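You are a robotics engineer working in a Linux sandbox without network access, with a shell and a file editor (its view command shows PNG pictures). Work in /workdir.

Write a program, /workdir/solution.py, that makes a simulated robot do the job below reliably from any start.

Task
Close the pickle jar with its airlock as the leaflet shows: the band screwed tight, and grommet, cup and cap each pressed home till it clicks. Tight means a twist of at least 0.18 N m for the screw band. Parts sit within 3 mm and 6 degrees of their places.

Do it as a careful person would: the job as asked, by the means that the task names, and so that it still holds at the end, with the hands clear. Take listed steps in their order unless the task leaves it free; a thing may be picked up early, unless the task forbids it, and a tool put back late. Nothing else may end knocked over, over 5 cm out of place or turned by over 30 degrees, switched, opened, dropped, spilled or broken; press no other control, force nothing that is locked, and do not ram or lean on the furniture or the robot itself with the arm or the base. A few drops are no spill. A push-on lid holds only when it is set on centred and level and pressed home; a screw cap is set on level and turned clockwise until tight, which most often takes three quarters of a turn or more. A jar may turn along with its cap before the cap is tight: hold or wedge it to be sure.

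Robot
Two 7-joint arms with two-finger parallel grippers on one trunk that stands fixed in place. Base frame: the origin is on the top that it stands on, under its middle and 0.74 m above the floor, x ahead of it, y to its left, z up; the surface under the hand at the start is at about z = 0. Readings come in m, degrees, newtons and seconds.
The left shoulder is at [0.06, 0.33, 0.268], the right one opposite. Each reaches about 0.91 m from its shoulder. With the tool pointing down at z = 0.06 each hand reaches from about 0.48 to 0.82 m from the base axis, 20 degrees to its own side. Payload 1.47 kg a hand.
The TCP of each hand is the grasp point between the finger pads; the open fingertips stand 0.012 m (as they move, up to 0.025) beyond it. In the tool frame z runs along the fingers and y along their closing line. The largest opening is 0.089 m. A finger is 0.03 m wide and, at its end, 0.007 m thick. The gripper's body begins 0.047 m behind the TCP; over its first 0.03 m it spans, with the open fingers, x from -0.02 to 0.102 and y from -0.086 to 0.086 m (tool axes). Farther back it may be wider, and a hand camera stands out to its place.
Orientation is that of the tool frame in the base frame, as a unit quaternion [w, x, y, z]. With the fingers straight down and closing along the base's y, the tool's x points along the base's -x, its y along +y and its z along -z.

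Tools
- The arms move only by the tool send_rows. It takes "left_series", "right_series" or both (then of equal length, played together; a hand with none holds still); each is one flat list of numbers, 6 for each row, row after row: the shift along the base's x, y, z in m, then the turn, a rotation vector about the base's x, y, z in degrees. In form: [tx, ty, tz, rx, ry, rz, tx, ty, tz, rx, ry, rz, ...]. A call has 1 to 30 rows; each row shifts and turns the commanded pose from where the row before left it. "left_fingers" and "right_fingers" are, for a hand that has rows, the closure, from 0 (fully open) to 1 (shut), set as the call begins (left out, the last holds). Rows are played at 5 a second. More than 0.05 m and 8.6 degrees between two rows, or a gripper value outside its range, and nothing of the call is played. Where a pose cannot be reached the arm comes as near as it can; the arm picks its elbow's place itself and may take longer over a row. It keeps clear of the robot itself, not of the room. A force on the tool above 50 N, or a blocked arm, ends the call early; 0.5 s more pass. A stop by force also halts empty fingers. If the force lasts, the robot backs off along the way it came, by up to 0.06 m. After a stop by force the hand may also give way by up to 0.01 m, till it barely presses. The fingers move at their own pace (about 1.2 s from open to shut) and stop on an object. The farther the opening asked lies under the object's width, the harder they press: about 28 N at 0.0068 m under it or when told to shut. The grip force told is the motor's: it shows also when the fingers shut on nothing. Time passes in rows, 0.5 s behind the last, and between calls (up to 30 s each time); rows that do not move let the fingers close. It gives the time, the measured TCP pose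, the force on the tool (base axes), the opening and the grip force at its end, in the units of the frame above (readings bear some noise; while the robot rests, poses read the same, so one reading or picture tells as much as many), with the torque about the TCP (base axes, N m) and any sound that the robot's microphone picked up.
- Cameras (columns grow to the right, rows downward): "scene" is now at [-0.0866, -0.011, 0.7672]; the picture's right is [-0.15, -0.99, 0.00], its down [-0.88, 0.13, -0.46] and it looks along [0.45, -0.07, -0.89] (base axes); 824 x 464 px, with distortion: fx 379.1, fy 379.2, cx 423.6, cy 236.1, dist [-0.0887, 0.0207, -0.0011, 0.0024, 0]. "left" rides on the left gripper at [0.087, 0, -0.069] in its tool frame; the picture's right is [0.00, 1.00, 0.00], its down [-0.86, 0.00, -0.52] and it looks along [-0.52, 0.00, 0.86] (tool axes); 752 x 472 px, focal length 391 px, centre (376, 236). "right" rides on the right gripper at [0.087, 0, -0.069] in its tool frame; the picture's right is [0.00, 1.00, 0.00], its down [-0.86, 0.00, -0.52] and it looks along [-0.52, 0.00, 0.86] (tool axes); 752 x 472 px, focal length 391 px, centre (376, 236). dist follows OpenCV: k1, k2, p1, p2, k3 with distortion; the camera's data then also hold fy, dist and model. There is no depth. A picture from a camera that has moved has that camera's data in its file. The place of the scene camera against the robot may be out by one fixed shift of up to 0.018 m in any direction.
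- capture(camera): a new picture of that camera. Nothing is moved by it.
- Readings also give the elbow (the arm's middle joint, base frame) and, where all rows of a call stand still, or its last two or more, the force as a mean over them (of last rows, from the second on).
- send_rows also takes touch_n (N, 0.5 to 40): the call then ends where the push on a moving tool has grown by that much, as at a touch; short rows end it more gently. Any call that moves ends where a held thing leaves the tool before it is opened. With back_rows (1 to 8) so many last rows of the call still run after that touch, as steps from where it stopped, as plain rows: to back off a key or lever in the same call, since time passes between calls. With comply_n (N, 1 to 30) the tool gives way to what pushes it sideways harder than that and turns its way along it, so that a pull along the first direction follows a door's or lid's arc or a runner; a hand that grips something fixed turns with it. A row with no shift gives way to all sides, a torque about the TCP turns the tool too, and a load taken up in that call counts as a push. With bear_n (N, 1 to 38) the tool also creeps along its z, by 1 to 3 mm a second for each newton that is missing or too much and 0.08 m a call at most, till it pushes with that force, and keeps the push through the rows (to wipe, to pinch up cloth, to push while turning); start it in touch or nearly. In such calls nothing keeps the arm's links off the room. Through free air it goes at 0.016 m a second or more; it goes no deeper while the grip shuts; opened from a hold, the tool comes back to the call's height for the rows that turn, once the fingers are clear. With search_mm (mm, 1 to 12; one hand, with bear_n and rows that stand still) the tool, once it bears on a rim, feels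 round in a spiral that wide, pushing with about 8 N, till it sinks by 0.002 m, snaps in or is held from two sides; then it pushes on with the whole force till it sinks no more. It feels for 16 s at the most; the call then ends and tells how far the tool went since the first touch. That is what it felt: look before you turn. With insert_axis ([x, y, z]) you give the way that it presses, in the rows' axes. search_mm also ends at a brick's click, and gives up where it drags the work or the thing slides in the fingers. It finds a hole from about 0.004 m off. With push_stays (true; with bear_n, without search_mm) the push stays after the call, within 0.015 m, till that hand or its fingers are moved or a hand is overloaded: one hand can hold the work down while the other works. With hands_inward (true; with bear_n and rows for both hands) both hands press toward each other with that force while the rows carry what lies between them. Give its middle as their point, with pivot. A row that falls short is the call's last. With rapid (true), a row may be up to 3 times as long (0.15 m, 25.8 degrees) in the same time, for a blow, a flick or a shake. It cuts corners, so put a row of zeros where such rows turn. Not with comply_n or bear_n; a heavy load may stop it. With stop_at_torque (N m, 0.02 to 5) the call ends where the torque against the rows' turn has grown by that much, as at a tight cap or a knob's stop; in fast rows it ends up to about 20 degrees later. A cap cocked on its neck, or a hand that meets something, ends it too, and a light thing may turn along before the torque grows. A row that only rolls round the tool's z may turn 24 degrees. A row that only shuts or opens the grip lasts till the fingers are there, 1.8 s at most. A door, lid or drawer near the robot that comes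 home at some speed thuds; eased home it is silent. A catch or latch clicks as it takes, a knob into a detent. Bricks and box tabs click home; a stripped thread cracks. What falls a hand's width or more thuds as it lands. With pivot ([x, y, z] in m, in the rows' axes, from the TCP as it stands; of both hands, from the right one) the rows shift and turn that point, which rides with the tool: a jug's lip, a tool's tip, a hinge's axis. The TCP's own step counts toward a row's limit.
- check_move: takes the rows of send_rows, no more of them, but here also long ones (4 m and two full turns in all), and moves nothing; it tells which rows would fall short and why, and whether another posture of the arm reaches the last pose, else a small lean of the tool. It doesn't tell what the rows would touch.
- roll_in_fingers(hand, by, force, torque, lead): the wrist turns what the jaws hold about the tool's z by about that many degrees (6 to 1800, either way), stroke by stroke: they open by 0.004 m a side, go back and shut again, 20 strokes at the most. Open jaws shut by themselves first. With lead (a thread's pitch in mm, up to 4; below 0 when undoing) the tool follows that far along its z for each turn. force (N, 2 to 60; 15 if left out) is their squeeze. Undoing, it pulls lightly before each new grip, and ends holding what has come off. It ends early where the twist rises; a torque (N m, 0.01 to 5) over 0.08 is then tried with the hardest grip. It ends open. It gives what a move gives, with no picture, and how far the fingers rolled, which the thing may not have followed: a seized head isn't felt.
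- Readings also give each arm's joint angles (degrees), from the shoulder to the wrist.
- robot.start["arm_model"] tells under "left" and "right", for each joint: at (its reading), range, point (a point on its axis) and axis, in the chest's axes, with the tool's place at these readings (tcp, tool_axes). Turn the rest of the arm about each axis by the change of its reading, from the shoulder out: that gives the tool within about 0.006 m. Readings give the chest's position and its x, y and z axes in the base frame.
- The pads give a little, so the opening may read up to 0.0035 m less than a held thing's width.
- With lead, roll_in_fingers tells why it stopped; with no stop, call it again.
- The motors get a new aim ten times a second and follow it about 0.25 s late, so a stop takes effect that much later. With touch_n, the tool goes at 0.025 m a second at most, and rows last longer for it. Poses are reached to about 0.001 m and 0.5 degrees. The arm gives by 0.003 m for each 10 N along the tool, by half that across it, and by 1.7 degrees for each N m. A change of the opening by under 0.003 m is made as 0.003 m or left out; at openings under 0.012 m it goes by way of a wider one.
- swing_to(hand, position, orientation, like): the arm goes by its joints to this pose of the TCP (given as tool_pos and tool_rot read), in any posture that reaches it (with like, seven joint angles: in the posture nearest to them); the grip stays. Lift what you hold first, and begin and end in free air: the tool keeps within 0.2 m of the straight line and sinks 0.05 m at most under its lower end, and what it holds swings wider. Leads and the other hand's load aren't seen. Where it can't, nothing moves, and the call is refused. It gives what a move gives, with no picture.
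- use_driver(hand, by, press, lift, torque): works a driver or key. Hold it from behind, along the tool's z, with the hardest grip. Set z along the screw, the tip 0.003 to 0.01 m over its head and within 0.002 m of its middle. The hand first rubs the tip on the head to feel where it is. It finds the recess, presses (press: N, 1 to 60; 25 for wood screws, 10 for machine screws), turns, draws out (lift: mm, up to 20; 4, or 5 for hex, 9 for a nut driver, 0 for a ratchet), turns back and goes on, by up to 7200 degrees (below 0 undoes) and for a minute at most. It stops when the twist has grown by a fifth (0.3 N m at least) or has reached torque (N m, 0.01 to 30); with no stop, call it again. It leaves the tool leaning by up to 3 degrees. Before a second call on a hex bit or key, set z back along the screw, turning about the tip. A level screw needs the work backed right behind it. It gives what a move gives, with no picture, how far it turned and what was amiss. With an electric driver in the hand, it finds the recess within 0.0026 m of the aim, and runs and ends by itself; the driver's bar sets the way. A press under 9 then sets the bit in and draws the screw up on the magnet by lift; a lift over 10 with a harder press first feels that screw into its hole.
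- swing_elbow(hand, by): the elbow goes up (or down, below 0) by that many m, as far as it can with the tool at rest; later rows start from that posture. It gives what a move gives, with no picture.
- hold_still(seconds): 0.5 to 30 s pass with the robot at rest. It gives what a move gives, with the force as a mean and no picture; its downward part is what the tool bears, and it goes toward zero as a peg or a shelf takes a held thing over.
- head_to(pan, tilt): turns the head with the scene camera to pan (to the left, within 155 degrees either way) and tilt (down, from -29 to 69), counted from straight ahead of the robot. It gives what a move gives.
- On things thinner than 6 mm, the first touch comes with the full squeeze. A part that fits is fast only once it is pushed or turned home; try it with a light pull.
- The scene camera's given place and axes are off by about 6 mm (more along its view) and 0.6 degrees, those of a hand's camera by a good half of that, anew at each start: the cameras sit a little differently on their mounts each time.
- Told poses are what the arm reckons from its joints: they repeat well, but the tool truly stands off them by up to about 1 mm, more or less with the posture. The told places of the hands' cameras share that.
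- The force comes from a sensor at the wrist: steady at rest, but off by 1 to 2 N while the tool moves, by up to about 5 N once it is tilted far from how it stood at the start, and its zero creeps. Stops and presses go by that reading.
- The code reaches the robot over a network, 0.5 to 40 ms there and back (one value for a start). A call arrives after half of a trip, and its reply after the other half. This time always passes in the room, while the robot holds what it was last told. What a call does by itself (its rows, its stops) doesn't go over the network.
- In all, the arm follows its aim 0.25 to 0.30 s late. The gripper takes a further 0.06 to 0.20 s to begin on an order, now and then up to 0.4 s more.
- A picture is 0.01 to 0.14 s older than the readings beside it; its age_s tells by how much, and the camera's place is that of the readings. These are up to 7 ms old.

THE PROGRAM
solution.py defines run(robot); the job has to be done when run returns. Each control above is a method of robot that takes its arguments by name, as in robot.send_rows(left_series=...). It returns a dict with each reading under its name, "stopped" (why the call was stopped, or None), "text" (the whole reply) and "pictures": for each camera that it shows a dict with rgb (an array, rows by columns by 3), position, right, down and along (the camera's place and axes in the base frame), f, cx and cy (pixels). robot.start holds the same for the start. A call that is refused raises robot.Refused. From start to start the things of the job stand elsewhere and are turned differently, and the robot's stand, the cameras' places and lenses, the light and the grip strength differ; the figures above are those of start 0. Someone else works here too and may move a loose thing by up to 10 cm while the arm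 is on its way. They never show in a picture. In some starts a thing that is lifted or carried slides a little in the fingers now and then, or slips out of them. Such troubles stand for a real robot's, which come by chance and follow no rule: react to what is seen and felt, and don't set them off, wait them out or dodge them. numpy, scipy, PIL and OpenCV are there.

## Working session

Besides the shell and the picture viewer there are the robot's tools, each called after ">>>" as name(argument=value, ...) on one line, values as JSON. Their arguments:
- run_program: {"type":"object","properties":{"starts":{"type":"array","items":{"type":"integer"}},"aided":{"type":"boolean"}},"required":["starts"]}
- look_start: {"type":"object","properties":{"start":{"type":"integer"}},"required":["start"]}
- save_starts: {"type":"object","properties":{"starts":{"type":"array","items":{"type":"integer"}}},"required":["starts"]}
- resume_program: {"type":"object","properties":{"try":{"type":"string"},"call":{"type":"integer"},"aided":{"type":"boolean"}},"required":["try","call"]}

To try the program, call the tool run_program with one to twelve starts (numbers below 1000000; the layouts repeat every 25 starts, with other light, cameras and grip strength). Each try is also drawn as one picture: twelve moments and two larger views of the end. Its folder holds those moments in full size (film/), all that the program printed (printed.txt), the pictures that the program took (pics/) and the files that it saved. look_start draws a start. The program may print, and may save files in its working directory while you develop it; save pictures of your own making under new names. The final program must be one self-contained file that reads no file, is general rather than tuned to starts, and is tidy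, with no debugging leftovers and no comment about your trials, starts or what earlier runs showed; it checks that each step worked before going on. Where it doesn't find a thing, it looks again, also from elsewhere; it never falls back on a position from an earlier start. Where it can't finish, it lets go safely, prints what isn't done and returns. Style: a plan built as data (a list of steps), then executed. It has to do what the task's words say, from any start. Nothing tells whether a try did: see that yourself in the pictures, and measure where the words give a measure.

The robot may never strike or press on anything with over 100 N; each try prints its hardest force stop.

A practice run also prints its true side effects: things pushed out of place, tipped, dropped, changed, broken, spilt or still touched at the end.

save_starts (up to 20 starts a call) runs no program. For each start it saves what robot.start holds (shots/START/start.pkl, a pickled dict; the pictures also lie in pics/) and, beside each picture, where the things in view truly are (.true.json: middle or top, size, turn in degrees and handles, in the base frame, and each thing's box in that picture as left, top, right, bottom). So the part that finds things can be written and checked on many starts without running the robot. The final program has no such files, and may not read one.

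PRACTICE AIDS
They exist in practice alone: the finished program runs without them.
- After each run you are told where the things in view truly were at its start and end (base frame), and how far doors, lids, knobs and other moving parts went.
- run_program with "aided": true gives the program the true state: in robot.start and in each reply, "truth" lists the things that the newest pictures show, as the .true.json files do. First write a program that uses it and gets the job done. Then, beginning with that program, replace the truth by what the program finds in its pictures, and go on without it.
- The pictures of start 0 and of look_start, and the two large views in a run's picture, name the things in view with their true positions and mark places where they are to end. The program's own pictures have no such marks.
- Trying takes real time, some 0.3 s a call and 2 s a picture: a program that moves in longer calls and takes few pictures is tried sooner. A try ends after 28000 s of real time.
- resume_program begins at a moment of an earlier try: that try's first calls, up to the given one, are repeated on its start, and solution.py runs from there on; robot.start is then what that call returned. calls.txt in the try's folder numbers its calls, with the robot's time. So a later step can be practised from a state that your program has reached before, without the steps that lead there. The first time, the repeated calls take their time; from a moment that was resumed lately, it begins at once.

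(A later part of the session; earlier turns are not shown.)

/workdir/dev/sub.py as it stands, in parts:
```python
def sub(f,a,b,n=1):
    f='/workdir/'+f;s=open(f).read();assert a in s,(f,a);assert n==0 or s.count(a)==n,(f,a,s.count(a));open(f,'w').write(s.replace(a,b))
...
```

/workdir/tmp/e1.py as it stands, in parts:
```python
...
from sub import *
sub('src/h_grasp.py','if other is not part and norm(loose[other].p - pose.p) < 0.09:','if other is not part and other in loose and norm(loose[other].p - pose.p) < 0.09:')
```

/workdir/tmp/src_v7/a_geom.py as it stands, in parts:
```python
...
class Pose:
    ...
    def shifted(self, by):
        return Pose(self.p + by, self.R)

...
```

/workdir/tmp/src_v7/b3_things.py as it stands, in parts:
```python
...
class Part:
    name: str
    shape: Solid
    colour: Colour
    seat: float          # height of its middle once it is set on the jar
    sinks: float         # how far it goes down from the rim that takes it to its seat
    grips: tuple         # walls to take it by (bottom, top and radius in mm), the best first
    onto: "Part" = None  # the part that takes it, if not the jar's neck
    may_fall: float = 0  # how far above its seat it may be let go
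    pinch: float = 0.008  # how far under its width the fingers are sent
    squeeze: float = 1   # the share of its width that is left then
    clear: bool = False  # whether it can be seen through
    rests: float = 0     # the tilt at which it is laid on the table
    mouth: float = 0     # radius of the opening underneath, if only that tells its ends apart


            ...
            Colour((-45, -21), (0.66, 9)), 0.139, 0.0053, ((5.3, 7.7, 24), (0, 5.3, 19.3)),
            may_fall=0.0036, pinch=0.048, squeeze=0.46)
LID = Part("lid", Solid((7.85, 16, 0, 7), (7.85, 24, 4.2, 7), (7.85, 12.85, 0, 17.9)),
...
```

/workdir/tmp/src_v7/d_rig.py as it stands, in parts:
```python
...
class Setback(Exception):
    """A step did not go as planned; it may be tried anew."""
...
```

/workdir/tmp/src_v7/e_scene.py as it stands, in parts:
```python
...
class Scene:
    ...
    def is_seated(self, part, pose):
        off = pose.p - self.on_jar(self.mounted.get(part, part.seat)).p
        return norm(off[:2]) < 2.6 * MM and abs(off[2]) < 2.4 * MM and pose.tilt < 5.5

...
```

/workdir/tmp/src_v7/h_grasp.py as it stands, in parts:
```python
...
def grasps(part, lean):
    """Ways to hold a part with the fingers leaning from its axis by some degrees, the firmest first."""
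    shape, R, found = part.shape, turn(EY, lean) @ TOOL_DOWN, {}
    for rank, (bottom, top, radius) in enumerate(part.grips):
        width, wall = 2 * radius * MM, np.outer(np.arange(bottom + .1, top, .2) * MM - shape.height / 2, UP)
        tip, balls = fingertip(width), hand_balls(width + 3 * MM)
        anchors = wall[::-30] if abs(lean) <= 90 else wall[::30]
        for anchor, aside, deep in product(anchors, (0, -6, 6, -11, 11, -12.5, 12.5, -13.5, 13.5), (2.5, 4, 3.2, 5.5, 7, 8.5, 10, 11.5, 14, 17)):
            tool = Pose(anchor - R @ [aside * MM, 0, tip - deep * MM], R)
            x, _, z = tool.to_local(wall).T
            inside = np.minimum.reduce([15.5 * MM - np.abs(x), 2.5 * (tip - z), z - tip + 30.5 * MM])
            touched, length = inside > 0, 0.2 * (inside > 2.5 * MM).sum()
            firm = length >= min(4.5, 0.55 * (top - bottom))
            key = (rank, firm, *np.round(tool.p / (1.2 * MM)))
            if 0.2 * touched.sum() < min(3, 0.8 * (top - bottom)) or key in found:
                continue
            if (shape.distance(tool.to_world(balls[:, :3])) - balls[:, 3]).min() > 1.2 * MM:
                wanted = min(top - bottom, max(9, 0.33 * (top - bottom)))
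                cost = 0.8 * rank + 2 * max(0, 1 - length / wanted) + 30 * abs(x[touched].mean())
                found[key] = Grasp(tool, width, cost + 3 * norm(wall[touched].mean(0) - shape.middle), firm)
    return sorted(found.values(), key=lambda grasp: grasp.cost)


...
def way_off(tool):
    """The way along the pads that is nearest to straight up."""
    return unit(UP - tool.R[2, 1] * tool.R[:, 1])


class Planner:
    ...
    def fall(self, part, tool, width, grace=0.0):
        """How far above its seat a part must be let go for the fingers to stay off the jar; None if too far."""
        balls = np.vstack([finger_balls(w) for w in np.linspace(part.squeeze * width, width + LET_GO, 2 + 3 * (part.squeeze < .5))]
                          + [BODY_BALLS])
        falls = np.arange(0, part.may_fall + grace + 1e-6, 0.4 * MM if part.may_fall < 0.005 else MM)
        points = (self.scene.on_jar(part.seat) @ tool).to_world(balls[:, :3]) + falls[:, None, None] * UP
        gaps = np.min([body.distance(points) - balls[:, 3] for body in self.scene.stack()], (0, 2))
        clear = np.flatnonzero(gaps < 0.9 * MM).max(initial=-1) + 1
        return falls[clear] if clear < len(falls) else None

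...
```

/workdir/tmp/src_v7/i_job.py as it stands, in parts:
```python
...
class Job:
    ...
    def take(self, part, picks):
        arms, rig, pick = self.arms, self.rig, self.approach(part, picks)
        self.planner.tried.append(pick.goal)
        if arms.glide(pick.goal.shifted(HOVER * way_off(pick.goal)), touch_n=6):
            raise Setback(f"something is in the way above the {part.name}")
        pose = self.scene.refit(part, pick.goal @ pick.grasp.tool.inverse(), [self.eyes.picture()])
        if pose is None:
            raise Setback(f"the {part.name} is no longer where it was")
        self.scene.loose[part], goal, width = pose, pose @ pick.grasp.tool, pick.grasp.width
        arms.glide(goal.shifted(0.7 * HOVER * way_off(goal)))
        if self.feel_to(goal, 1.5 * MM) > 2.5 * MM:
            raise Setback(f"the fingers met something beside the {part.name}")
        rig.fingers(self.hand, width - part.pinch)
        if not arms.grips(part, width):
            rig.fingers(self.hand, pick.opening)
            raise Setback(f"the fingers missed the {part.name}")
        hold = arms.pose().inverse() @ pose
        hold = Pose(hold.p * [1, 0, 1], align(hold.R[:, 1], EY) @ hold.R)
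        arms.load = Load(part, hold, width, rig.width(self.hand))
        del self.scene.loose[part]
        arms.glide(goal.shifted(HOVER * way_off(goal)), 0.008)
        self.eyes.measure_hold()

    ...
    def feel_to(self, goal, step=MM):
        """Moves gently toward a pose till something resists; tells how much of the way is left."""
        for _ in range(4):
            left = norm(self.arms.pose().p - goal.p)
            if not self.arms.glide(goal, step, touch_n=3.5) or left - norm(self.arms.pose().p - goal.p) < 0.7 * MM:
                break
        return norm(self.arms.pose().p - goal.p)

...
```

>>> resume_program(try="047_start3045", call=138, aided=true)

```text
start 3045: the program ran to its end; ended at 279 s after 13 calls; force stops 0; side effects: none; picture: runs/048_start3045/film.png
truly, at the start (base frame, m): pickle jar middle [0.276, -0.212, 0.07], turned -98.0 degrees; pickle guard middle [0.207, -0.086, 0.021], turned -133.0 degrees; rubber seal middle [0.281, -0.042, 0.014], turned 180.0 degrees; airlock lid middle [0.239, 0.094, 0.019], turned -89.0 degrees; floating bell middle [0.232, -0.49, 0.026], turned -90.0 degrees; screw band middle [0.237, 0.176, 0.019], turned -89.0 degrees; rubber grommet middle [0.267, -0.338, 0.019], turned -91.0 degrees; airlock cup middle [0.316, -0.394, 0.019], turned 123.0 degrees; vented cap middle [0.265, -0.616, 0.013], turned -176.0 degrees; airlock leaflet middle [0.494, -0.102, 0.133], turned -91.0 degrees; airlock board middle [0.232, -0.455, 0.012], turned -90.0 degrees; lid board middle [0.24, 0.054, 0.005], turned -89.0 degrees
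truly, at the end (base frame, m): pickle jar middle [0.276, -0.212, 0.07], turned -98.0 degrees; pickle guard middle [0.276, -0.211, 0.127], turned -169.0 degrees; rubber seal middle [0.274, -0.216, 0.142], turned 139.0 degrees; airlock lid middle [0.239, 0.094, 0.019], turned -89.0 degrees; floating bell middle [0.232, -0.49, 0.026], turned -90.0 degrees; screw band middle [0.237, 0.176, 0.019], turned -89.0 degrees; rubber grommet middle [0.267, -0.338, 0.019], turned -91.0 degrees; airlock cup middle [0.316, -0.394, 0.019], turned 123.0 degrees; vented cap middle [0.265, -0.616, 0.013], turned -176.0 degrees; airlock leaflet middle [0.494, -0.102, 0.133], turned -91.0 degrees; lid board middle [0.24, 0.054, 0.005], turned -89.0 degrees; airlock board middle [0.232, -0.455, 0.012], turned -90.0 degrees
start [0.2709, -0.2016, 0.1666] [0.0, 0.1, 0.0] 0.0227 27.7 None [('rubber s', [276.0, -213.0, 143.0], 0), ('pickle j', [276.0, -212.0, 70.0], 0)]
[-0.002, 0.554, 0.832, 0.002]
0.028 [0.2721, -0.2013, 0.168] [1.6, 1.4, 5.8] 0.0356 14.6 None [('rubber s', [272.0, -215.0, 145.0], 6), ('pickle j', [276.0, -212.0, 70.0], 0)]
0.034 [0.2737, -0.1993, 0.1727] [0.6, 0.0, -0.4] 0.0343 0.0 None [('rubber s', [274.0, -218.0, 143.0], 16), ('pickle j', [276.0, -212.0, 70.0], 0)]
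0.04 [0.2737, -0.1993, 0.1728] [0.6, -0.2, -0.2] 0.0405 0.1 None [('rubber s', [274.0, -217.0, 143.0], 10), ('pickle j', [276.0, -212.0, 70.0], 0)]
0.044 [0.2737, -0.1993, 0.1728] [0.5, -0.1, -0.4] 0.0443 0.0 None [('rubber s', [274.0, -217.0, 143.0], 12), ('pickle j', [276.0, -212.0, 70.0], 0)]
0.048 [0.2737, -0.1993, 0.1728] [0.5, -0.1, -0.4] 0.0483 0.2 None [('rubber s', [274.0, -217.0, 142.0], 13), ('pickle j', [276.0, -212.0, 70.0], 0)]
0.053 [0.2737, -0.1993, 0.1728] [0.5, -0.1, -0.6] 0.0532 0.0 None [('rubber s', [274.0, -216.0, 142.0], 14), ('pickle j', [276.0, -212.0, 70.0], 0)]
```

```bash
cd /workdir && sed -n 84,103p runs/047_start3045/calls.txt | tr '\n' ';'; cat > solution.py <<'E'
import numpy as np
def run(robot):
    h='right'
    def show(tag,r):
        c=robot.capture(camera=h)
        t={x['name']:x for x in c.get('truth') or []}
        print(tag,r[h+'_tool_pos'],r[h+'_force'],r[h+'_width'],r[h+'_gripper_force'],r.get('heard'),[(n[:8],np.round(np.array(t[n]['centre'])*1000,1).tolist(),t[n].get('tilt')) for n in('rubber seal',) if n in t])
    show('start',robot.start)
    for w in (.052,.047,.043,.038,.032,.026,0):
        show(w,robot.send_rows(right_series=[0.]*6,right_fingers=1-w/.0889))
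    show('open',robot.send_rows(right_series=[0.]*6,right_fingers=1-.066/.0889))
    for k in range(2):
        show('touch',robot.send_rows(right_series=[0,0,-.001,0,0,0]*14,touch_n=3.5))
        show('up',robot.send_rows(right_series=[0,0,.002,0,0,0]*3))
E
```

```text
84 176.1 s send_rows;85 176.1 s capture;86 177.1 s send_rows;87 182.9 s send_rows;88 183.6 s send_rows;89 185.6 s send_rows;90 187.8 s send_rows;91 189.6 s send_rows;92 190.3 s send_rows;93 191.7 s swing_to;94 191.7 s capture;95 194.5 s swing_to;96 194.6 s capture;97 198.2 s swing_to;98 202.0 s send_rows;99 202.0 s capture;100 203.0 s send_rows;101 208.8 s send_rows;102 210.6 s send_rows;103 212.1 s send_rows;
```

>>> resume_program(try="047_start3045", call=88, aided=true)

```text
start 3045: the program ran to its end; ended at 203 s after 25 calls; force stops 0; side effects: none; picture: runs/049_start3045/film.png
truly, at the start (base frame, m): pickle jar middle [0.276, -0.212, 0.07], turned -98.0 degrees; pickle guard middle [0.207, -0.086, 0.021], turned -133.0 degrees; rubber seal middle [0.281, -0.042, 0.014], turned 180.0 degrees; airlock lid middle [0.239, 0.094, 0.019], turned -89.0 degrees; floating bell middle [0.232, -0.49, 0.026], turned -90.0 degrees; screw band middle [0.237, 0.176, 0.019], turned -89.0 degrees; rubber grommet middle [0.267, -0.338, 0.019], turned -91.0 degrees; airlock cup middle [0.316, -0.394, 0.019], turned 123.0 degrees; vented cap middle [0.265, -0.616, 0.013], turned -176.0 degrees; airlock leaflet middle [0.494, -0.102, 0.133], turned -91.0 degrees; airlock board middle [0.232, -0.455, 0.012], turned -90.0 degrees; lid board middle [0.24, 0.054, 0.005], turned -89.0 degrees
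truly, at the end (base frame, m): pickle jar middle [0.276, -0.212, 0.07], turned -98.0 degrees; pickle guard middle [0.276, -0.212, 0.127], turned -170.0 degrees; rubber seal middle [0.382, 0.201, 0.004], turned 178.0 degrees; airlock lid middle [0.239, 0.094, 0.019], turned -89.0 degrees; screw band middle [0.237, 0.176, 0.019], turned -89.0 degrees; rubber grommet middle [0.267, -0.338, 0.019], turned -91.0 degrees; vented cap middle [0.265, -0.616, 0.013], turned -176.0 degrees; lid board middle [0.24, 0.054, 0.005], turned -89.0 degrees; airlock leaflet middle [0.494, -0.102, 0.133], turned -91.0 degrees
start [0.3816, 0.1999, 0.0285] [0.6, -0.1, -0.3] 0.0656 0.1 None [('rubber s', [382.0, 199.0, 4.0], 0)]
0.052 [0.3816, 0.1998, 0.0284] [0.6, 0.0, -0.4] 0.0516 0.0 None [('rubber s', [382.0, 199.0, 4.0], 0)]
0.047 [0.3823, 0.2, 0.0297] [1.2, -0.5, 2.0] 0.0467 0.9 None [('rubber s', [382.0, 200.0, 4.0], 0)]
0.043 [0.3819, 0.1995, 0.0312] [0.3, -1.2, 4.8] 0.0408 1.0 None [('rubber s', [382.0, 200.0, 4.0], 0)]
0.038 [0.382, 0.2, 0.0317] [0.9, -0.4, 5.1] 0.0367 1.4 None [('rubber s', [382.0, 200.0, 4.0], 0)]
0.032 [0.3821, 0.2003, 0.0322] [-0.3, -2.1, 6.8] 0.0292 0.1 None [('rubber s', [382.0, 200.0, 4.0], 0)]
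0.026 [0.3808, 0.2016, 0.0326] [-0.6, 0.4, 6.6] 0.0232 1.9 None [('rubber s', [382.0, 200.0, 4.0], 0)]
0 [0.3843, 0.1981, 0.0311] [2.2, -3.4, 6.1] 0.0 19.6 None [('rubber s', [381.0, 203.0, 4.0], 0)]
open [0.3839, 0.1981, 0.0312] [0.1, -0.4, -0.3] 0.0659 0.0 None [('rubber s', [382.0, 201.0, 4.0], 0)]
touch [0.3819, 0.1997, 0.0192] [0.3, -0.4, 0.5] 0.0659 0.5 None [('rubber s', [382.0, 201.0, 4.0], 0)]
up [0.3817, 0.1996, 0.0246] [0.2, -0.1, -0.2] 0.0659 0.0 None [('rubber s', [382.0, 201.0, 4.0], 0)]
touch [0.3816, 0.1996, 0.0193] [0.1, -0.5, 0.4] 0.0659 0.0 None [('rubber s', [382.0, 201.0, 4.0], 0)]
up [0.3814, 0.1995, 0.0247] [0.3, -0.3, -0.4] 0.0659 0.0 None [('rubber s', [382.0, 201.0, 4.0], 0)]
```

```bash
cd /workdir && cat > solution.py <<'E'
import numpy as np
def run(robot):
    h='right'
    def show(tag,r):
        c=robot.capture(camera=h)
        t={x['name']:x for x in c.get('truth') or []}
        print(tag,r[h+'_tool_pos'],r[h+'_force'],r[h+'_width'],r[h+'_gripper_force'],r.get('heard'),[(np.round(np.array(t[n]['centre'])*1000,1).tolist(),t[n].get('tilt')) for n in('rubber seal',) if n in t])
    show('start',robot.start)
    show('down',robot.send_rows(right_series=[0,0,-.0009,0,0,0]*2))
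    show('pre',robot.send_rows(right_series=[0.]*6,right_fingers=1-.042/.0889))
    show('up',robot.send_rows(right_series=[0,0,.003,0,0,0]))
    show('shut',robot.send_rows(right_series=[0.]*6,right_fingers=1))
    show('lift',robot.send_rows(right_series=[0,0,.008,0,0,0]*7))
E
```

```text
(no output)
```

>>> resume_program(try="047_start3045", call=88, aided=true)

```text
start 3045: the program ran to its end; ended at 191 s after 11 calls; force stops 0; side effects: pj seal is still touched; picture: runs/050_start3045/film.png
truly, at the start (base frame, m): pickle jar middle [0.276, -0.212, 0.07], turned -98.0 degrees; pickle guard middle [0.207, -0.086, 0.021], turned -133.0 degrees; rubber seal middle [0.281, -0.042, 0.014], turned 180.0 degrees; airlock lid middle [0.239, 0.094, 0.019], turned -89.0 degrees; floating bell middle [0.232, -0.49, 0.026], turned -90.0 degrees; screw band middle [0.237, 0.176, 0.019], turned -89.0 degrees; rubber grommet middle [0.267, -0.338, 0.019], turned -91.0 degrees; airlock cup middle [0.316, -0.394, 0.019], turned 123.0 degrees; vented cap middle [0.265, -0.616, 0.013], turned -176.0 degrees; airlock leaflet middle [0.494, -0.102, 0.133], turned -91.0 degrees; airlock board middle [0.232, -0.455, 0.012], turned -90.0 degrees; lid board middle [0.24, 0.054, 0.005], turned -89.0 degrees
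truly, at the end (base frame, m): pickle jar middle [0.276, -0.212, 0.07], turned -98.0 degrees; pickle guard middle [0.276, -0.212, 0.127], turned -170.0 degrees; rubber seal middle [0.381, 0.202, 0.061], turned 179.0 degrees; airlock lid middle [0.239, 0.094, 0.019], turned -89.0 degrees; screw band middle [0.237, 0.176, 0.019], turned -89.0 degrees; rubber grommet middle [0.267, -0.338, 0.019], turned -91.0 degrees; vented cap middle [0.265, -0.616, 0.013], turned -176.0 degrees; lid board middle [0.24, 0.054, 0.005], turned -89.0 degrees; airlock leaflet middle [0.494, -0.102, 0.133], turned -91.0 degrees
start [0.3816, 0.1999, 0.0285] [0.6, -0.1, -0.3] 0.0656 0.1 None [([382.0, 199.0, 4.0], 0)]
down [0.3816, 0.1995, 0.0271] [0.5, 0.0, 0.1] 0.0656 0.0 None [([382.0, 199.0, 4.0], 0)]
pre [0.3817, 0.1995, 0.0273] [0.7, -0.2, 0.6] 0.0424 1.4 None [([382.0, 200.0, 4.0], 0)]
up [0.3816, 0.1995, 0.0298] [0.3, -0.7, 0.1] 0.0416 0.3 None [([382.0, 200.0, 4.0], 0)]
shut [0.3817, 0.199, 0.0302] [1.8, 0.1, 1.9] 0.0 21.4 None [([381.0, 202.0, 5.0], 2)]
lift [0.3813, 0.1991, 0.0863] [0.0, 0.0, -0.4] 0.0 21.6 None [([381.0, 202.0, 61.0], 2)]
```

```bash
cd /workdir && python3 - <<'E'
s=open('solution.py').read()
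s=s.replace("1-.042/.0889","1-.030/.0889").replace("[0,0,.003,0,0,0]","[0,0,.002,0,0,0]").replace("right_fingers=1))","right_fingers=1-.013/.0889))")
open('solution.py','w').write(s)
E
```

```text
(no output)
```

>>> resume_program(try="047_start3045", call=88, aided=true)

```text
start 3045: the program ran to its end; ended at 190 s after 11 calls; force stops 0; side effects: pj seal is still touched; picture: runs/051_start3045/film.png
truly, at the start (base frame, m): pickle jar middle [0.276, -0.212, 0.07], turned -98.0 degrees; pickle guard middle [0.207, -0.086, 0.021], turned -133.0 degrees; rubber seal middle [0.281, -0.042, 0.014], turned 180.0 degrees; airlock lid middle [0.239, 0.094, 0.019], turned -89.0 degrees; floating bell middle [0.232, -0.49, 0.026], turned -90.0 degrees; screw band middle [0.237, 0.176, 0.019], turned -89.0 degrees; rubber grommet middle [0.267, -0.338, 0.019], turned -91.0 degrees; airlock cup middle [0.316, -0.394, 0.019], turned 123.0 degrees; vented cap middle [0.265, -0.616, 0.013], turned -176.0 degrees; airlock leaflet middle [0.494, -0.102, 0.133], turned -91.0 degrees; airlock board middle [0.232, -0.455, 0.012], turned -90.0 degrees; lid board middle [0.24, 0.054, 0.005], turned -89.0 degrees
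truly, at the end (base frame, m): pickle jar middle [0.276, -0.212, 0.07], turned -98.0 degrees; pickle guard middle [0.276, -0.212, 0.127], turned -170.0 degrees; rubber seal middle [0.381, 0.2, 0.059], turned 178.0 degrees; airlock lid middle [0.239, 0.094, 0.019], turned -89.0 degrees; screw band middle [0.237, 0.176, 0.019], turned -89.0 degrees; rubber grommet middle [0.267, -0.338, 0.019], turned -91.0 degrees; vented cap middle [0.265, -0.616, 0.013], turned -176.0 degrees; lid board middle [0.24, 0.054, 0.005], turned -89.0 degrees; airlock leaflet middle [0.494, -0.102, 0.133], turned -91.0 degrees
start [0.3816, 0.1999, 0.0285] [0.6, -0.1, -0.3] 0.0656 0.1 None [([382.0, 199.0, 4.0], 0)]
down [0.3816, 0.1995, 0.0271] [0.5, -0.1, 0.1] 0.0656 0.0 None [([382.0, 199.0, 4.0], 0)]
pre [0.3817, 0.1996, 0.0274] [0.5, -0.2, 0.8] 0.0305 2.1 None [([382.0, 200.0, 4.0], 0)]
up [0.3815, 0.1992, 0.0286] [0.3, -0.6, -0.2] 0.0305 2.0 None [([382.0, 200.0, 6.0], 1)]
shut [0.3813, 0.1994, 0.0301] [0.2, 0.1, 1.6] 0.0224 25.0 None [([381.0, 200.0, 4.0], 1)]
lift [0.3816, 0.1993, 0.0848] [0.4, -0.1, -0.3] 0.0224 25.2 None [([381.0, 200.0, 59.0], 1)]
```

```bash
cd /workdir && python3 - <<'E'
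s=open('solution.py').read()
s='\n'.join(l for l in s.split('\n') if "show('pre'" not in l and "show('up'" not in l).replace("[0,0,-.0009,0,0,0]*2","[0,0,-.001,0,0,0]").replace(".013/",".012/")
open('solution.py','w').write(s)
E
```

```text
(no output)
```

>>> resume_program(try="047_start3045", call=88, aided=true)

```text
start 3045: the program ran to its end; ended at 188 s after 7 calls; force stops 0; side effects: pj seal is still touched; picture: runs/052_start3045/film.png
truly, at the start (base frame, m): pickle jar middle [0.276, -0.212, 0.07], turned -98.0 degrees; pickle guard middle [0.207, -0.086, 0.021], turned -133.0 degrees; rubber seal middle [0.281, -0.042, 0.014], turned 180.0 degrees; airlock lid middle [0.239, 0.094, 0.019], turned -89.0 degrees; floating bell middle [0.232, -0.49, 0.026], turned -90.0 degrees; screw band middle [0.237, 0.176, 0.019], turned -89.0 degrees; rubber grommet middle [0.267, -0.338, 0.019], turned -91.0 degrees; airlock cup middle [0.316, -0.394, 0.019], turned 123.0 degrees; vented cap middle [0.265, -0.616, 0.013], turned -176.0 degrees; airlock leaflet middle [0.494, -0.102, 0.133], turned -91.0 degrees; airlock board middle [0.232, -0.455, 0.012], turned -90.0 degrees; lid board middle [0.24, 0.054, 0.005], turned -89.0 degrees
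truly, at the end (base frame, m): pickle jar middle [0.276, -0.212, 0.07], turned -98.0 degrees; pickle guard middle [0.276, -0.212, 0.127], turned -170.0 degrees; rubber seal middle [0.381, 0.2, 0.06], turned 177.0 degrees; airlock lid middle [0.239, 0.094, 0.019], turned -89.0 degrees; screw band middle [0.237, 0.176, 0.019], turned -89.0 degrees; rubber grommet middle [0.267, -0.338, 0.019], turned -91.0 degrees; vented cap middle [0.265, -0.616, 0.013], turned -176.0 degrees; lid board middle [0.24, 0.054, 0.005], turned -89.0 degrees; airlock leaflet middle [0.494, -0.102, 0.133], turned -91.0 degrees
start [0.3816, 0.1999, 0.0285] [0.6, -0.1, -0.3] 0.0656 0.1 None [([382.0, 199.0, 4.0], 0)]
down [0.3817, 0.1995, 0.0272] [0.5, 0.0, 0.0] 0.0656 0.0 None [([382.0, 199.0, 4.0], 0)]
shut [0.3816, 0.1999, 0.0283] [0.5, -0.5, 1.7] 0.0224 25.4 None [([382.0, 200.0, 4.0], 0)]
lift [0.3814, 0.1994, 0.0839] [0.4, 0.1, -0.3] 0.0224 25.7 None [([381.0, 200.0, 60.0], 0)]
```

```bash
cd /workdir && cat dev/sub.py && python3 - <<'E'
import sys;sys.path.insert(0,'dev')
from sub import sub
sub('src/b3_things.py',"""    clear: bool = False  # whether""","""    limp: bool = False   # whether it folds flat in the grip, and so escapes one that is shallow or off its middle
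    clear: bool = False  # whether""")
sub('src/b3_things.py',"may_fall=0.0036, pinch=0.048, squeeze=0.46)","may_fall=0.0036, pinch=0.036, squeeze=0.46, limp=True)")
sub('src/h_grasp.py',"firm = length >= min(4.5, 0.55 * (top - bottom))","firm = length >= min(4.5, 0.55 * (top - bottom)) and not (part.limp and abs(aside) > 6)")
sub('src/h_grasp.py',"2 + 3 * (part.squeeze < .5))]","2 + 3 * part.limp)]")
sub('src/i_job.py',"if self.feel_to(goal, 1.5 * MM) > 2.5 * MM:\n            raise Setback(f\"the fingers met something beside the {part.name}\")","if self.feel_to(goal.shifted(-MM * part.limp * way_off(goal)), 1.5 * MM) > 2.5 * MM:\n            raise Setback(f\"the fingers met something beside the {part.name}\")")
sub('src/e_scene.py',"abs(off[2]) < 2.4 * MM","-3.4 * MM < off[2] < 2.4 * MM")
E
grep -n "limp" src/*.py | cut -c1-170; awk 'length>130{print FILENAME": "FNR": "length}' src/*.py
```

```text
def sub(f,a,b,n=1):
    f='/workdir/'+f;s=open(f).read();assert a in s,(f,a);assert n==0 or s.count(a)==n,(f,a,s.count(a));open(f,'w').write(s.replace(a,b))
def between(f,a,b,new):
    f='/workdir/'+f;s=open(f).read();i=s.index(a);j=s.index(b,i) if b else len(s);open(f,'w').write(s[:i]+new+s[j:])
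src/b3_things.py:18:    limp: bool = False   # whether it folds flat in the grip, and so escapes one that is shallow or off its middle
src/b3_things.py:28:            may_fall=0.0036, pinch=0.036, squeeze=0.46, limp=True)
src/h_grasp.py:54:            firm = length >= min(4.5, 0.55 * (top - bottom)) and not (part.limp and abs(aside) > 6)
src/h_grasp.py:102:        balls = np.vstack([finger_balls(w) for w in np.linspace(part.squeeze * width, width + LET_GO, 2 + 3 * part.limp)]
src/i_job.py:85:        if self.feel_to(goal.shifted(-MM * part.limp * way_off(goal)), 1.5 * MM) > 2.5 * MM:
src/c_space.py: 25: 134
src/h_grasp.py: 49: 145
src/h_grasp.py: 232: 135
src/h_grasp.py: 247: 138
```

```bash
cd /workdir && cat src/b2_sight.py src/c_space.py
```

```text
# ----------------------------------------------------------------------------------------------
# Pictures, and fitting a shape's edges to them
# ----------------------------------------------------------------------------------------------
NOMINAL_MOUNT = Pose(np.array([0.0867, 0, -0.06925]),
                     Rotation.from_matrix([[0, -.856, -.517], [1, 0, 0], [0, -.517, .856]]).as_matrix())


TABLE_TONE = np.log([139.0, 95.5, 60.5])
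GREY = np.array([0.07, -0.11])


def within_work_area(points):
    return (points[..., 0] > -0.12) & (points[..., 0] < 0.7) & (np.abs(points[..., 1]) < 0.8)


@dataclass(frozen=True)
class Colour:
    """Bounds on hue (degrees), saturation and brightness; the first two are of log(red/green) and log(blue/green)."""
    hue: tuple = (-180, 180)
    saturation: tuple = (0, 9)
    brightness: tuple = (0, 999)


class View:
    """A hand's camera at some pose of the tool: what it would see, and where."""

    def __init__(self, tool, mount, width, lens, robot=()):
        self.tool, self.camera, self.width = tool, tool @ mount, width
        self.f, self.centre = lens["f"], np.array([lens["cx"], lens["cy"]]) - 0.5
        self.size = np.array(lens["rgb"].shape[1::-1])
        self.screens = [*finger_blocks(tool, width), *robot]

    def project(self, points):
        local = self.camera.to_local(points)
        return self.centre + self.f * local[..., :2] / np.maximum(local[..., 2:], 1e-3)

    def rays(self, pixels):
        flat = (np.asarray(pixels) - self.centre) / self.f
        return unit(np.concatenate([flat, np.ones_like(flat[..., :1])], -1) @ self.camera.R.T)

    def on_level(self, pixels, z):
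        rays = self.rays(pixels)
        return self.camera.p + rays * (z - self.camera.p[2]) / np.minimum(rays[..., 2:], -0.02)

    def pixel_size(self, point):
        return max(self.camera.to_local(point)[2], 0.08) / self.f

    def shows(self, points, screens=(), border=4):
        """Which points are in the picture and hidden neither by the fingers nor by other bodies."""
        pixels = self.project(points)
        shown = ((pixels > border) & (pixels < self.size - border)).all(-1)
        for screen in (*self.screens, *screens):
            if shown.any() and screen.may_hide(points, self.camera.p):
                shown &= ~screen.hides(points, self.camera.p)
        return shown


class Picture(View):
    """One shot of a hand's camera, with its colours and their gradients."""

    def __init__(self, shot, tool_place, mount, width, robot=(), cast=0.0):
        axes = Rotation.from_matrix(np.c_[shot["right"], shot["down"], shot["along"]]).as_matrix()
        super().__init__(Pose(np.array(tool_place), axes @ NOMINAL_MOUNT.R.T), mount, width, shot, robot)
        self.rgb = cv2.GaussianBlur(np.asarray(shot["rgb"], np.float32), (0, 0), 0.6)
        self.tone = np.log(cv2.GaussianBlur(self.rgb, (0, 0), 0.8) + 8) - np.float32(cast)
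        warm, blue = (self.tone[..., k] - self.tone[..., 1] - np.float32(grey) for k, grey in zip((0, 2), GREY))
        self.qualities = np.degrees(np.arctan2(blue, warm)), np.hypot(warm, blue), np.exp(self.tone.max(2)) - 8
        grain = (2 + 0.02 * cv2.blur(self.rgb.max(2), (5, 5)))[..., None]
        gx, gy = (cv2.Sobel(self.rgb, cv2.CV_32F, *order, scale=0.125) / grain for order in ((1, 0), (0, 1)))
        self.tensor = np.dstack([(gx * gx).sum(2), (gx * gy).sum(2), (gy * gy).sum(2)])

    def colour_cast(self):
        """How the table's colour in this picture differs from its usual one."""
        off, cast = (self.tone[::4, ::4] - TABLE_TONE).reshape(-1, 3), np.zeros(3)
        for reach in (0.45, 0.3, 0.2, 0.15, 0.12, 0.12):
            alike = (norm(off - cast - (off - cast)[:, 1:2]) < reach) & (np.abs(off[:, 1] - cast[1]) < 3.3 * reach)
            if alike.any():
                cast = np.median(off[alike], 0)
        return cast

    def mask(self, colour, where=...):
        hue, saturation, brightness = (quality[where] for quality in self.qualities)
        return (((hue - colour.hue[0]) % 360 <= colour.hue[1] - colour.hue[0])
                & (saturation >= colour.saturation[0]) & (saturation <= colour.saturation[1])
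                & (brightness >= colour.brightness[0]) & (brightness <= colour.brightness[1]))

    def index(self, points, shift=0.0):
        columns, rows = np.clip(np.rint(self.project(points) + shift), 0, self.size - 1).astype(int).T
        return rows, columns

    def coloured(self, points, colour, shift=0.0):
        """For each point, whether the picture has a colour there, or some pixels aside."""
        return self.mask(colour, self.index(points, shift))

    def lightness(self, points):
        return self.tone[self.index(points)].mean(-1)

    def spots(self, colour, extent, level, screens):
        """The middles and merits of patches of a colour that are about as large as a thing at some level."""
        whole = cv2.morphologyEx(np.float32(self.mask(colour)), cv2.MORPH_OPEN, np.ones((2, 2), np.uint8))
        cells = cv2.resize(whole, tuple(self.size // 4), interpolation=cv2.INTER_AREA) > 0
        if not cells.any():
            return
        places = self.on_level(4 * np.argwhere(cells)[:, ::-1] + 1.5, level)
        cells[cells] = within_work_area(places) & self.shows(places, screens, 0)
        mask = whole * cv2.resize(np.float32(cells), tuple(self.size), interpolation=cv2.INTER_NEAREST)
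        side = int(np.clip(0.55 * extent / self.pixel_size(self.on_level(self.centre, level)), 4, 110)) * 2 + 1
        inner, middle, outer = (cv2.blur(layer, (s, s), borderType=cv2.BORDER_CONSTANT) for layer, s in (
            (mask, side), (mask + whole, side), (mask + whole, 2 * side + 1)))
        response = inner - 0.15 * np.maximum(4 * outer - middle, 0)
        for _ in range(5):
            row, column = np.unravel_index(response.argmax(), response.shape)
            if response[row, column] < 0.06:
                break
            top, left = max(row - side // 2, 0), max(column - side // 2, 0)
            rows, columns = np.nonzero(mask[top:row + side // 2 + 1, left:column + side // 2 + 1])
            yield np.array([left + columns.mean(), top + rows.mean()]), response[row, column]
            cv2.circle(response, (int(column), int(row)), side, 0, -1)

    def contrast(self, pixels, normals):
        """Strength of edges that run across the normals (one normal for each row of pixels); 1 is faint."""
        xx, xy, yy = np.moveaxis(cv2.remap(self.tensor, pixels.astype(np.float32), None, cv2.INTER_LINEAR), -1, 0)
        nx, ny = normals[:, :1], normals[:, 1:]
        head_on = nx * nx * xx + 2 * nx * ny * xy + ny * ny * yy
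        return np.sqrt(np.maximum(head_on - 3 * (xx + yy - head_on), 0))


class Outline:
    """The edges that a body should show in a picture: points, their pixels and the normals there."""

    def __init__(self, body, picture, screens, spacing=3.0):
        pose = body.pose
        points, directions = body.shape.edges(pose.to_local(picture.camera.p), spacing * picture.pixel_size(pose.p))
        points, directions = pose.to_world(points), directions @ pose.R.T
        shown = np.flatnonzero(picture.shows(points, screens)) if len(points) else np.zeros(0, int)
        shown = np.sort(shown[np.unique(picture.project(points[shown]) // (spacing - 0.5) @ [1, 1000], True)[1]])
        self.picture, self.points = picture, points[shown]
        self.pixels = picture.project(self.points)
        self.normals = unit(picture.project(self.points + 1e-4 * directions[shown]) - self.pixels)[:, ::-1] * [1, -1]

    def __len__(self):
        return len(self.points)

    def best_shift(self, reach):
        """The shift in pixels, within a reach, at which the outline lies best on the picture's edges."""
        steps = np.arange(-np.ceil(reach), np.ceil(reach) + 1, 1 + reach // 14)
        shifts = np.stack(np.meshgrid(steps, steps), -1).reshape(-1, 2)
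        some = slice(None, None, 1 + len(self) // 120)
        contrast = self.picture.contrast(self.pixels[some, None] + shifts, self.normals[some])
        merit = (contrast / (contrast + 2)).mean(0) * (1 - 0.1 * (norm(shifts) / reach) ** 2)
        return shifts[merit.argmax()], merit.max()

    def crossings(self, shift, reach):
        """Offsets and strengths of the edges met along each normal."""
        steps = np.arange(-np.ceil(reach) - 1, np.ceil(reach) + 2)
        c = self.picture.contrast((self.pixels + shift)[:, None] + steps[:, None] * self.normals[:, None], self.normals)
        before, here, after = c[:, :-2], c[:, 1:-1], c[:, 2:]
        peak = (here > before) & (here >= after)
        fine = np.where(peak, 0.5 * (before - after) / np.minimum(before - 2 * here + after, -1e-6), 0)
        return steps[1:-1] + fine + (self.normals @ shift)[:, None], peak * here ** 2 / (here ** 2 + 1)

    def slopes(self, origin):
        """How far each pixel moves along its normal as the body shifts, and as it turns about an origin."""
        camera = self.picture.camera
        local = camera.to_local(self.points)
        by_shift = np.c_[self.normals, -(self.normals * local[:, :2]).sum(1) / local[:, 2]]
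        by_shift = (by_shift * self.picture.f / local[:, 2:]) @ camera.R.T
        return np.c_[by_shift, np.cross(self.points - origin, by_shift)]


@dataclass
class Fit:
    pose: Pose
    support: float   # share of the expected edge points that were found
    count: int       # number of expected edge points
    shifts: list     # what each picture was off by, in pixels

    @property
    def merit(self):
        return (self.support - 0.5) * self.count


def leeway(shift=(10, 10, 10), tilt=(20, 20, 0.01)):
    """How far a pose may be off: mm along and degrees about its own axes."""
    return np.r_[np.array(shift) * MM, np.radians(tilt)]


def fit(body, pictures, slack, screens=(), reach=3 * MM, wobble=0.8 * MM, swell=0.1 * MM):
    """Moves a body from its assumed pose till its edges lie on those in the pictures.

    `slack` is the leeway of the assumed pose and `reach` how far to search. Each picture may be shifted
    against the others by about `wobble`, and may show the body's outline wider or narrower by `swell`.
    """
    start = pose = body.pose
    sizes = np.array([picture.pixel_size(pose.p) for picture in pictures])
    play = np.array([wobble * (len(pictures) > 1)] * 2 + [swell]) / sizes[:, None] + 1e-4
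    axes = np.eye(6 + play.size)
    axes[:3, :3] = axes[3:6, 3:6] = start.R
    prior = axes @ np.diag(np.r_[slack, play.ravel()] ** -2.0) @ axes.T
    x, found = np.zeros(len(axes)), np.zeros(0)
    stages = [(3.5, 3.0, 2.5)] * int(reach > 4 * MM) + [(2.5, 2.5, 1.8), (2.0, 1.4, 1.0), (1.2, 0.9, 0.8), (0.8, 0.8)]
    for stage, widths in enumerate(stages):
        rows, offsets, strengths, aims = [], [], [], []
        for k, picture in enumerate(pictures):
            outline, own = Outline(Body(body.shape, pose), picture, screens), slice(6 + 3 * k, 9 + 3 * k)
            if len(outline) < 8:
                continue
            shift = outline.best_shift(reach / sizes[k])[0] if stage == 0 and reach else x[own][:2]
            offset, strength = outline.crossings(shift, 2.7 * widths[0])
            spokes = outline.pixels - outline.pixels.mean(0)
            row = np.zeros((len(outline), len(x)))
            row[:, :6] = outline.slopes(pose.p)
            row[:, own] = np.c_[outline.normals, (spokes * outline.normals).sum(1) / norm(spokes).mean()]
            rows.append(row)
            offsets.append(offset + (row[:, :6] @ x[:6])[:, None])
            strengths.append(strength)
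            aims.append(row @ x + outline.normals @ (shift - x[own][:2]))
        if not rows:
            return Fit(start, 0.0, 0, np.zeros((len(pictures), 2)))
        rows, offsets, strengths, aims = (np.concatenate(a) for a in (rows, offsets, strengths, aims))
        for width in widths:
            weights = strengths * np.exp(-0.5 * ((offsets - aims[:, None]) / width) ** 2)
            chosen = np.arange(len(rows)), weights.argmax(1)
            found, weighted = weights[chosen], rows.T * weights[chosen] / (1.3 * width) ** 2
            x = np.linalg.solve(weighted @ rows + prior, weighted @ offsets[chosen])
            aims = rows @ x
        pose = start.turned(from_rotvec(x[3:6])).shifted(x[:3])
    return Fit(pose, float(found.mean()), len(found), x[6:].reshape(-1, 3)[:, :2])


FINGER_EDGES = np.array([  # silhouette lines of a finger in mm: across it, out from its pad, and from its tip
    [(16.03, 6.84, -3), (16.03, 6.84, -16)], [(15.78, 3, -2.33), (15.78, 6, -2.33)],
    [(-10, -.07, -1.5), (10, -.07, -1.5)], [(-14.45, 0, -6), (-14.45, 0, -30)],
    [(7.44, 10.5, -11.15), (7.44, 12.5, -11.15)], [(7.9, 13.81, -14), (7.9, 13.81, -24)]]) * MM


def measure_mount(picture):
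    """Where the camera truly sits on the hand, from the fingers in its picture; and how well they matched."""
    edges = FINGER_EDGES + [0, picture.width / 2, fingertip(picture.width)]
    fingers = Wires(NOMINAL_MOUNT.to_local(np.vstack([edges, edges * [1, -1, 1]])))
    view = copy(picture)
    view.camera, view.screens = Pose(np.zeros(3), np.eye(3)), []
    best = max((fit(Body(fingers, view.camera.shifted(depth * MM * UP)), [view], leeway((4, 4, 4), (.25, .25, .25)),
                    reach=0.009, swell=0) for depth in (-10, -5, 0, 5, 10)), key=lambda result: result.support)
    return NOMINAL_MOUNT @ best.pose.inverse(), best.support


# ----------------------------------------------------------------------------------------------
# Room to move: the robot as balls, the things as distance fields
# ----------------------------------------------------------------------------------------------
ARM_BALLS = np.array([  # link, centre in the link's axes (right arm), radius
    (0, 0, 0, -.23, .05), (0, 0, 0, -.17, .048), (0, 0, 0, -.11, .048), (0, 0, 0, -.05, .052), (0, 0, 0, 0, .056),
    (1, 0, .07, 0, .052), (1, 0, .115, 0, .05), (1, 0, .11, .06, .05), (1, 0, .09, .12, .05), (1, 0, .02, .14, .05),
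    (1, 0, 0, .19, .048), (2, -.0525, 0, -.05, .048), (2, -.02, 0, -.01, .052), (2, 0, -.02, 0, .052),
    (3, 0, -.10, 0, .048), (3, -.04, -.10, .06, .048), (3, -.0775, -.07, .11, .046), (3, -.0775, 0, .13, .046),
    (3, -.0775, 0, .18, .044), (4, 0, 0, -.13, .042), (4, 0, .04, -.09, .04), (4, 0, .07, -.05, .04),
    (4, 0, .07, 0, .04), (5, 0, 0, 0, .046), (5, -.04, 0, .01, .046), (5, -.076, 0, 0, .046),
    (5, -.076, 0, .04, .042), (5, -.076, 0, .075, .042)])
BODY_BALLS = np.array(  # the gripper's body and camera: centre in the tool's axes, radius
    [(0, y, z, r) for y in (-.028, 0, .028) for z, r in ((-.07, .026), (-.095, .03), (-.125, .034))]
    + [(x, y, -.055, .009) for x in (-.014, .014) for y in (-.044, -.022, 0, .022, .044)]
    + [(-.044, 0, -.095, .022), (-.044, 0, -.115, .022), (-.05, 0, -.17, .018), (.094, 0, -.08, .025),
       (.07, 0, -.1, .012), (.05, 0, -.113, .012)])
ROUGH_HAND = np.array([(0, -.06, -.06, .025), (0, .06, -.06, .025), (0, 0, -.09, .052), (0, -.035, 0, .02),
                       (0, .035, 0, .02), (.094, 0, -.08, .025)])
WRIST_BALL = np.array([(0, 0, -.172, .058)])
NO_BALLS = np.array([(0, 0, 0, -1.0)])
FENCE = 0.084                    # the robot keeps a hand this far from the axes of the arms' columns
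SHOULDER_BACK = np.radians(-62)  # leaning back farther, the arm is apt to choose a posture of its own
MAST_BALLS = np.array([(0, 0, z, .028) for z in np.arange(.12, .76, .04)] + [(0, 0, .04, .05), (.04, 0, .1, .03), (-.05, 0, .8, .07)])
BEHIND_MAST = np.array([(x, 0, z, .14) for x in (-.12, -.3) for z in (.05, .2, .35, .5, .65)])


def finger_balls(width):
    """The fingers and their knuckles at an opening, in the tool's axes."""
    tip, y = fingertip(width), width / 2
    half = [(x, y + .0035, tip - z, .0035) for x in (-.012, -.006, 0, .006, .012) for z in (.0035, .009, .016, .024, .034)]
    half += [(x, y + out, tip - .001, .001) for x in (-.015, .015) for out in (.001, .006)]
    half += [(x, y + .009, tip - z, .0045) for x in (-.0065, 0, .0065) for z in (.0128, .022, .032)]
    half += [(x, y + .011, tip - .046, .009) for x in (-.008, .008)]
    corner = np.array([y + .036 + .1 * (OPEN - width), -.069 + .3 * (OPEN - width)])
    half += [(0, *((1 - s) * np.array([y + .013, tip - .046]) + s * corner), .01) for s in (.35, .7, 1)]
    half = np.array(half)
    return np.vstack([half, half * [1, -1, 1, 1]])


def hand_balls(width):
    return np.vstack([finger_balls(width), BODY_BALLS])


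def arm_balls(hand, Q):
    origins, axes = link_frames(hand, Q)
    local = ARM_BALLS[:, 1:4] * [1, JOINT_SIGN[hand][0], 1]
    centres = [origins[int(k)] + axes[int(k)] @ c for k, c in zip(ARM_BALLS[:, 0], local)]
    return np.stack(centres, -2), origins[6], axes[6]


def whole_arm(hand, q):
    """The balls of an arm and, generously, of its gripper."""
    centres, p, R = arm_balls(hand, q)
    gripper = np.array([(0, y, z, .045) for y in (-.04, .04) for z in (-.02, -.09)] + [(.09, 0, -.08, .025)])
    return np.vstack([np.c_[centres, ARM_BALLS[:, 4]], np.c_[gripper[:, :3] @ R.T + p, gripper[:, 3]]])


def ball_gap(a, a_radii, b, b_radii):
    return (norm(a[..., :, None, :] - b[..., None, :, :]) - a_radii[:, None] - b_radii).min((-1, -2))


class Space:
    """What one arm has to keep clear of. Each obstacle is a function from points to distances."""

    def __init__(self, hand, obstacles, other_posture):
        self.hand, self.obstacles = hand, obstacles
        self.foreign = np.vstack([whole_arm(OTHER[hand], other_posture) + [0, 0, 0, .015], MAST_BALLS, BEHIND_MAST])

    def gap(self, points, radii, fence=FENCE):
        """Clearance of some balls from the table, the obstacles and a fence round each arm's column."""
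        distance = points[..., 2]
        for obstacle in self.obstacles:
            distance = np.minimum(distance, obstacle(points))
        if fence:
            aside = np.hypot(points[..., 0] - SHOULDER["left"][0], np.abs(points[..., 1]) - SHOULDER["left"][1])
            distance = np.minimum(distance, np.maximum(aside - fence, points[..., 2] - 0.34))
        return (distance - radii).min(-1)

    def tool_gap(self, pose, balls):
        return self.gap(pose.to_world(balls[:, :3]), balls[:, 3])

    def arm_gap(self, Q):
        """Clearance of the arm's links from the room, and of arm and gripper from the robot itself."""
        centres, p, R = arm_balls(self.hand, Q)
        link, radii = ARM_BALLS[:, 0], ARM_BALLS[:, 4]
        gripper = ROUGH_HAND[:, :3] @ np.swapaxes(R, -1, -2) + p[..., None, :]

        def links(first, last):
            chosen = (link >= first) & (link <= last)
            return centres[..., chosen, :], radii[chosen]

        hand, foreign = (gripper, ROUGH_HAND[:, 3]), (self.foreign[:, :3], self.foreign[:, 3])
        return np.minimum.reduce([
            self.gap(*links(2, 5), fence=0) - 0.015,
            ball_gap(*links(4, 5), *links(0, 1)) - 0.008,
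            ball_gap(*hand, *links(0, 1)) - 0.03,
            ball_gap(*hand, *links(3, 4)) - 0.008,
            ball_gap(*links(1, 5), *foreign) - 0.01,
            ball_gap(*hand, *foreign) - 0.01])

    def path_gaps(self, Q, balls):
        """Clearance of the arm, clearance of the hand, and the TCP's place at each posture."""
        origins, axes = link_frames(self.hand, Q)
        points = balls[:, :3] @ np.swapaxes(axes[6], -1, -2) + origins[6][:, None]
        return self.arm_gap(Q), self.gap(points, balls[:, 3]), origins[6]

    def postures(self, pose, near, count=3):
        """A few clear and comfortable postures for a pose, with their costs, the best first."""
        Q = postures_for(self.hand, pose)
        Q = Q[Q[:, 1] > SHOULDER_BACK]
        if not len(Q):
            return []
        room = np.minimum(Q - JOINT_LOW, JOINT_HIGH - Q)
        cost = (12 * np.maximum(0, 0.25 - room) ** 2).sum(1) + 0.4 * Q[:, 2] ** 2 + 0.15 * Q[:, 4] ** 2
        agility = np.linalg.svd(jacobian(self.hand, Q)[0], compute_uv=False)[:, -1]
        cost += 0.06 * np.abs(Q - near).sum(1) + 40 * np.maximum(0, 0.075 - agility)
        order = np.argsort(cost)[:60:2]
        Q, gap = Q[order], self.arm_gap(Q[order])
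        cost = cost[order] + 30 * np.maximum(0, 0.02 - gap)
        chosen = []
        for k in np.argsort(cost):
            if gap[k] > 0 and len(chosen) < count and all(np.abs(Q[k] - q).max() > 0.2 for _, q in chosen):
                chosen.append((cost[k], Q[k]))
        return chosen

    def line(self, q, goal, balls, margin=0.0):
        """The posture at the end of a straight move, and the arm's clearance on the way; None if it isn't clear."""
        path = follow_line(self.hand, q, goal)
        if path is None:
            return None
        arm, tool, _ = self.path_gaps(path, balls)
        return (path[-1], arm.min()) if arm.min() > min(0, arm[0]) - MM and tool.min() > min(margin, tool[0]) - MM else None

    def way_down(self, goal, rise, balls, near, farther=()):
        """The cost of coming to a pose in a line from `rise` off it, and the posture to begin with; or None.

        The line begins higher by the steps in `farther`, as far as the arm allows.
        """
        for cost, q in self.postures(goal, near, 2):
            moved = self.line(q, goal.shifted(rise), balls)
            if moved:
                cost += 30 * max(0, 0.015 - moved[1])
                for step in farther:
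                    q = moved[0]
                    moved = self.line(q, tool_pose(self.hand, q).shifted(step * UP), balls, 0.01)
                    if not moved or moved[0][1] < SHOULDER_BACK:
                        return cost + 0.2, q
                return cost, moved[0]
        return None

    def routes(self, a, b, balls, rng, margin=0.025):
        """Lists of postures to swing through from a to b: directly, by raised postures, then by random detours."""
        end_arm, end_tool, end_place = self.path_gaps(np.array([a, b]), balls)

        def clear(x, y):
            steps = int(np.abs((y - x) * [1, 1, 1, 1, .6, .6, .3]).max() / 0.03) + 2
            arm, tool, place = self.path_gaps(x + (y - x) * np.linspace(0, 1, steps)[:, None], balls)
            leeway = 0.15 * norm(place[:, None] - end_place)
            return ((arm > np.minimum(0, (end_arm + leeway).min(1)) - 0.003).all()
                    and (tool > np.minimum(margin, (end_tool + leeway).min(1)) - 0.003).all())

        def raised(q):
            pose = tool_pose(self.hand, q)
            outward = unit((pose.p - SHOULDER[self.hand]) * [1, 1, 0])
            options = [q]
            for up, out in ((.08, 0), (.08, .06), (.18, 0), (.18, .08), (.12, -.08), (.24, -.1)):
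                path = follow_line(self.hand, q, pose.shifted(up * UP + out * outward))
                if path is not None and path[-1, 1] > SHOULDER_BACK - 0.1 and clear(q, path[-1]):
                    options.append(path[-1])
            return options

        if clear(a, b):
            yield [b]
        starts, ends = raised(a), raised(b)
        for i, j in sorted(np.ndindex(len(starts), len(ends)), key=sum)[1:]:
            if clear(starts[i], ends[j]):
                yield [starts[i]] * (i > 0) + [ends[j]] * (j > 0) + [b]
                break
        for _ in range(200):
            x, y = starts[rng.integers(len(starts))], ends[rng.integers(len(ends))]
            via = x + (y - x) * rng.uniform(0.2, 0.8) + rng.normal(0, 0.4, 7)
            if within_limits(via) and via[1] > SHOULDER_BACK and self.arm_gap(via) > 0 and clear(x, via) and clear(via, y):
                yield [x] * (x is not a) + [via] + [y] * (y is not b) + [b]
```

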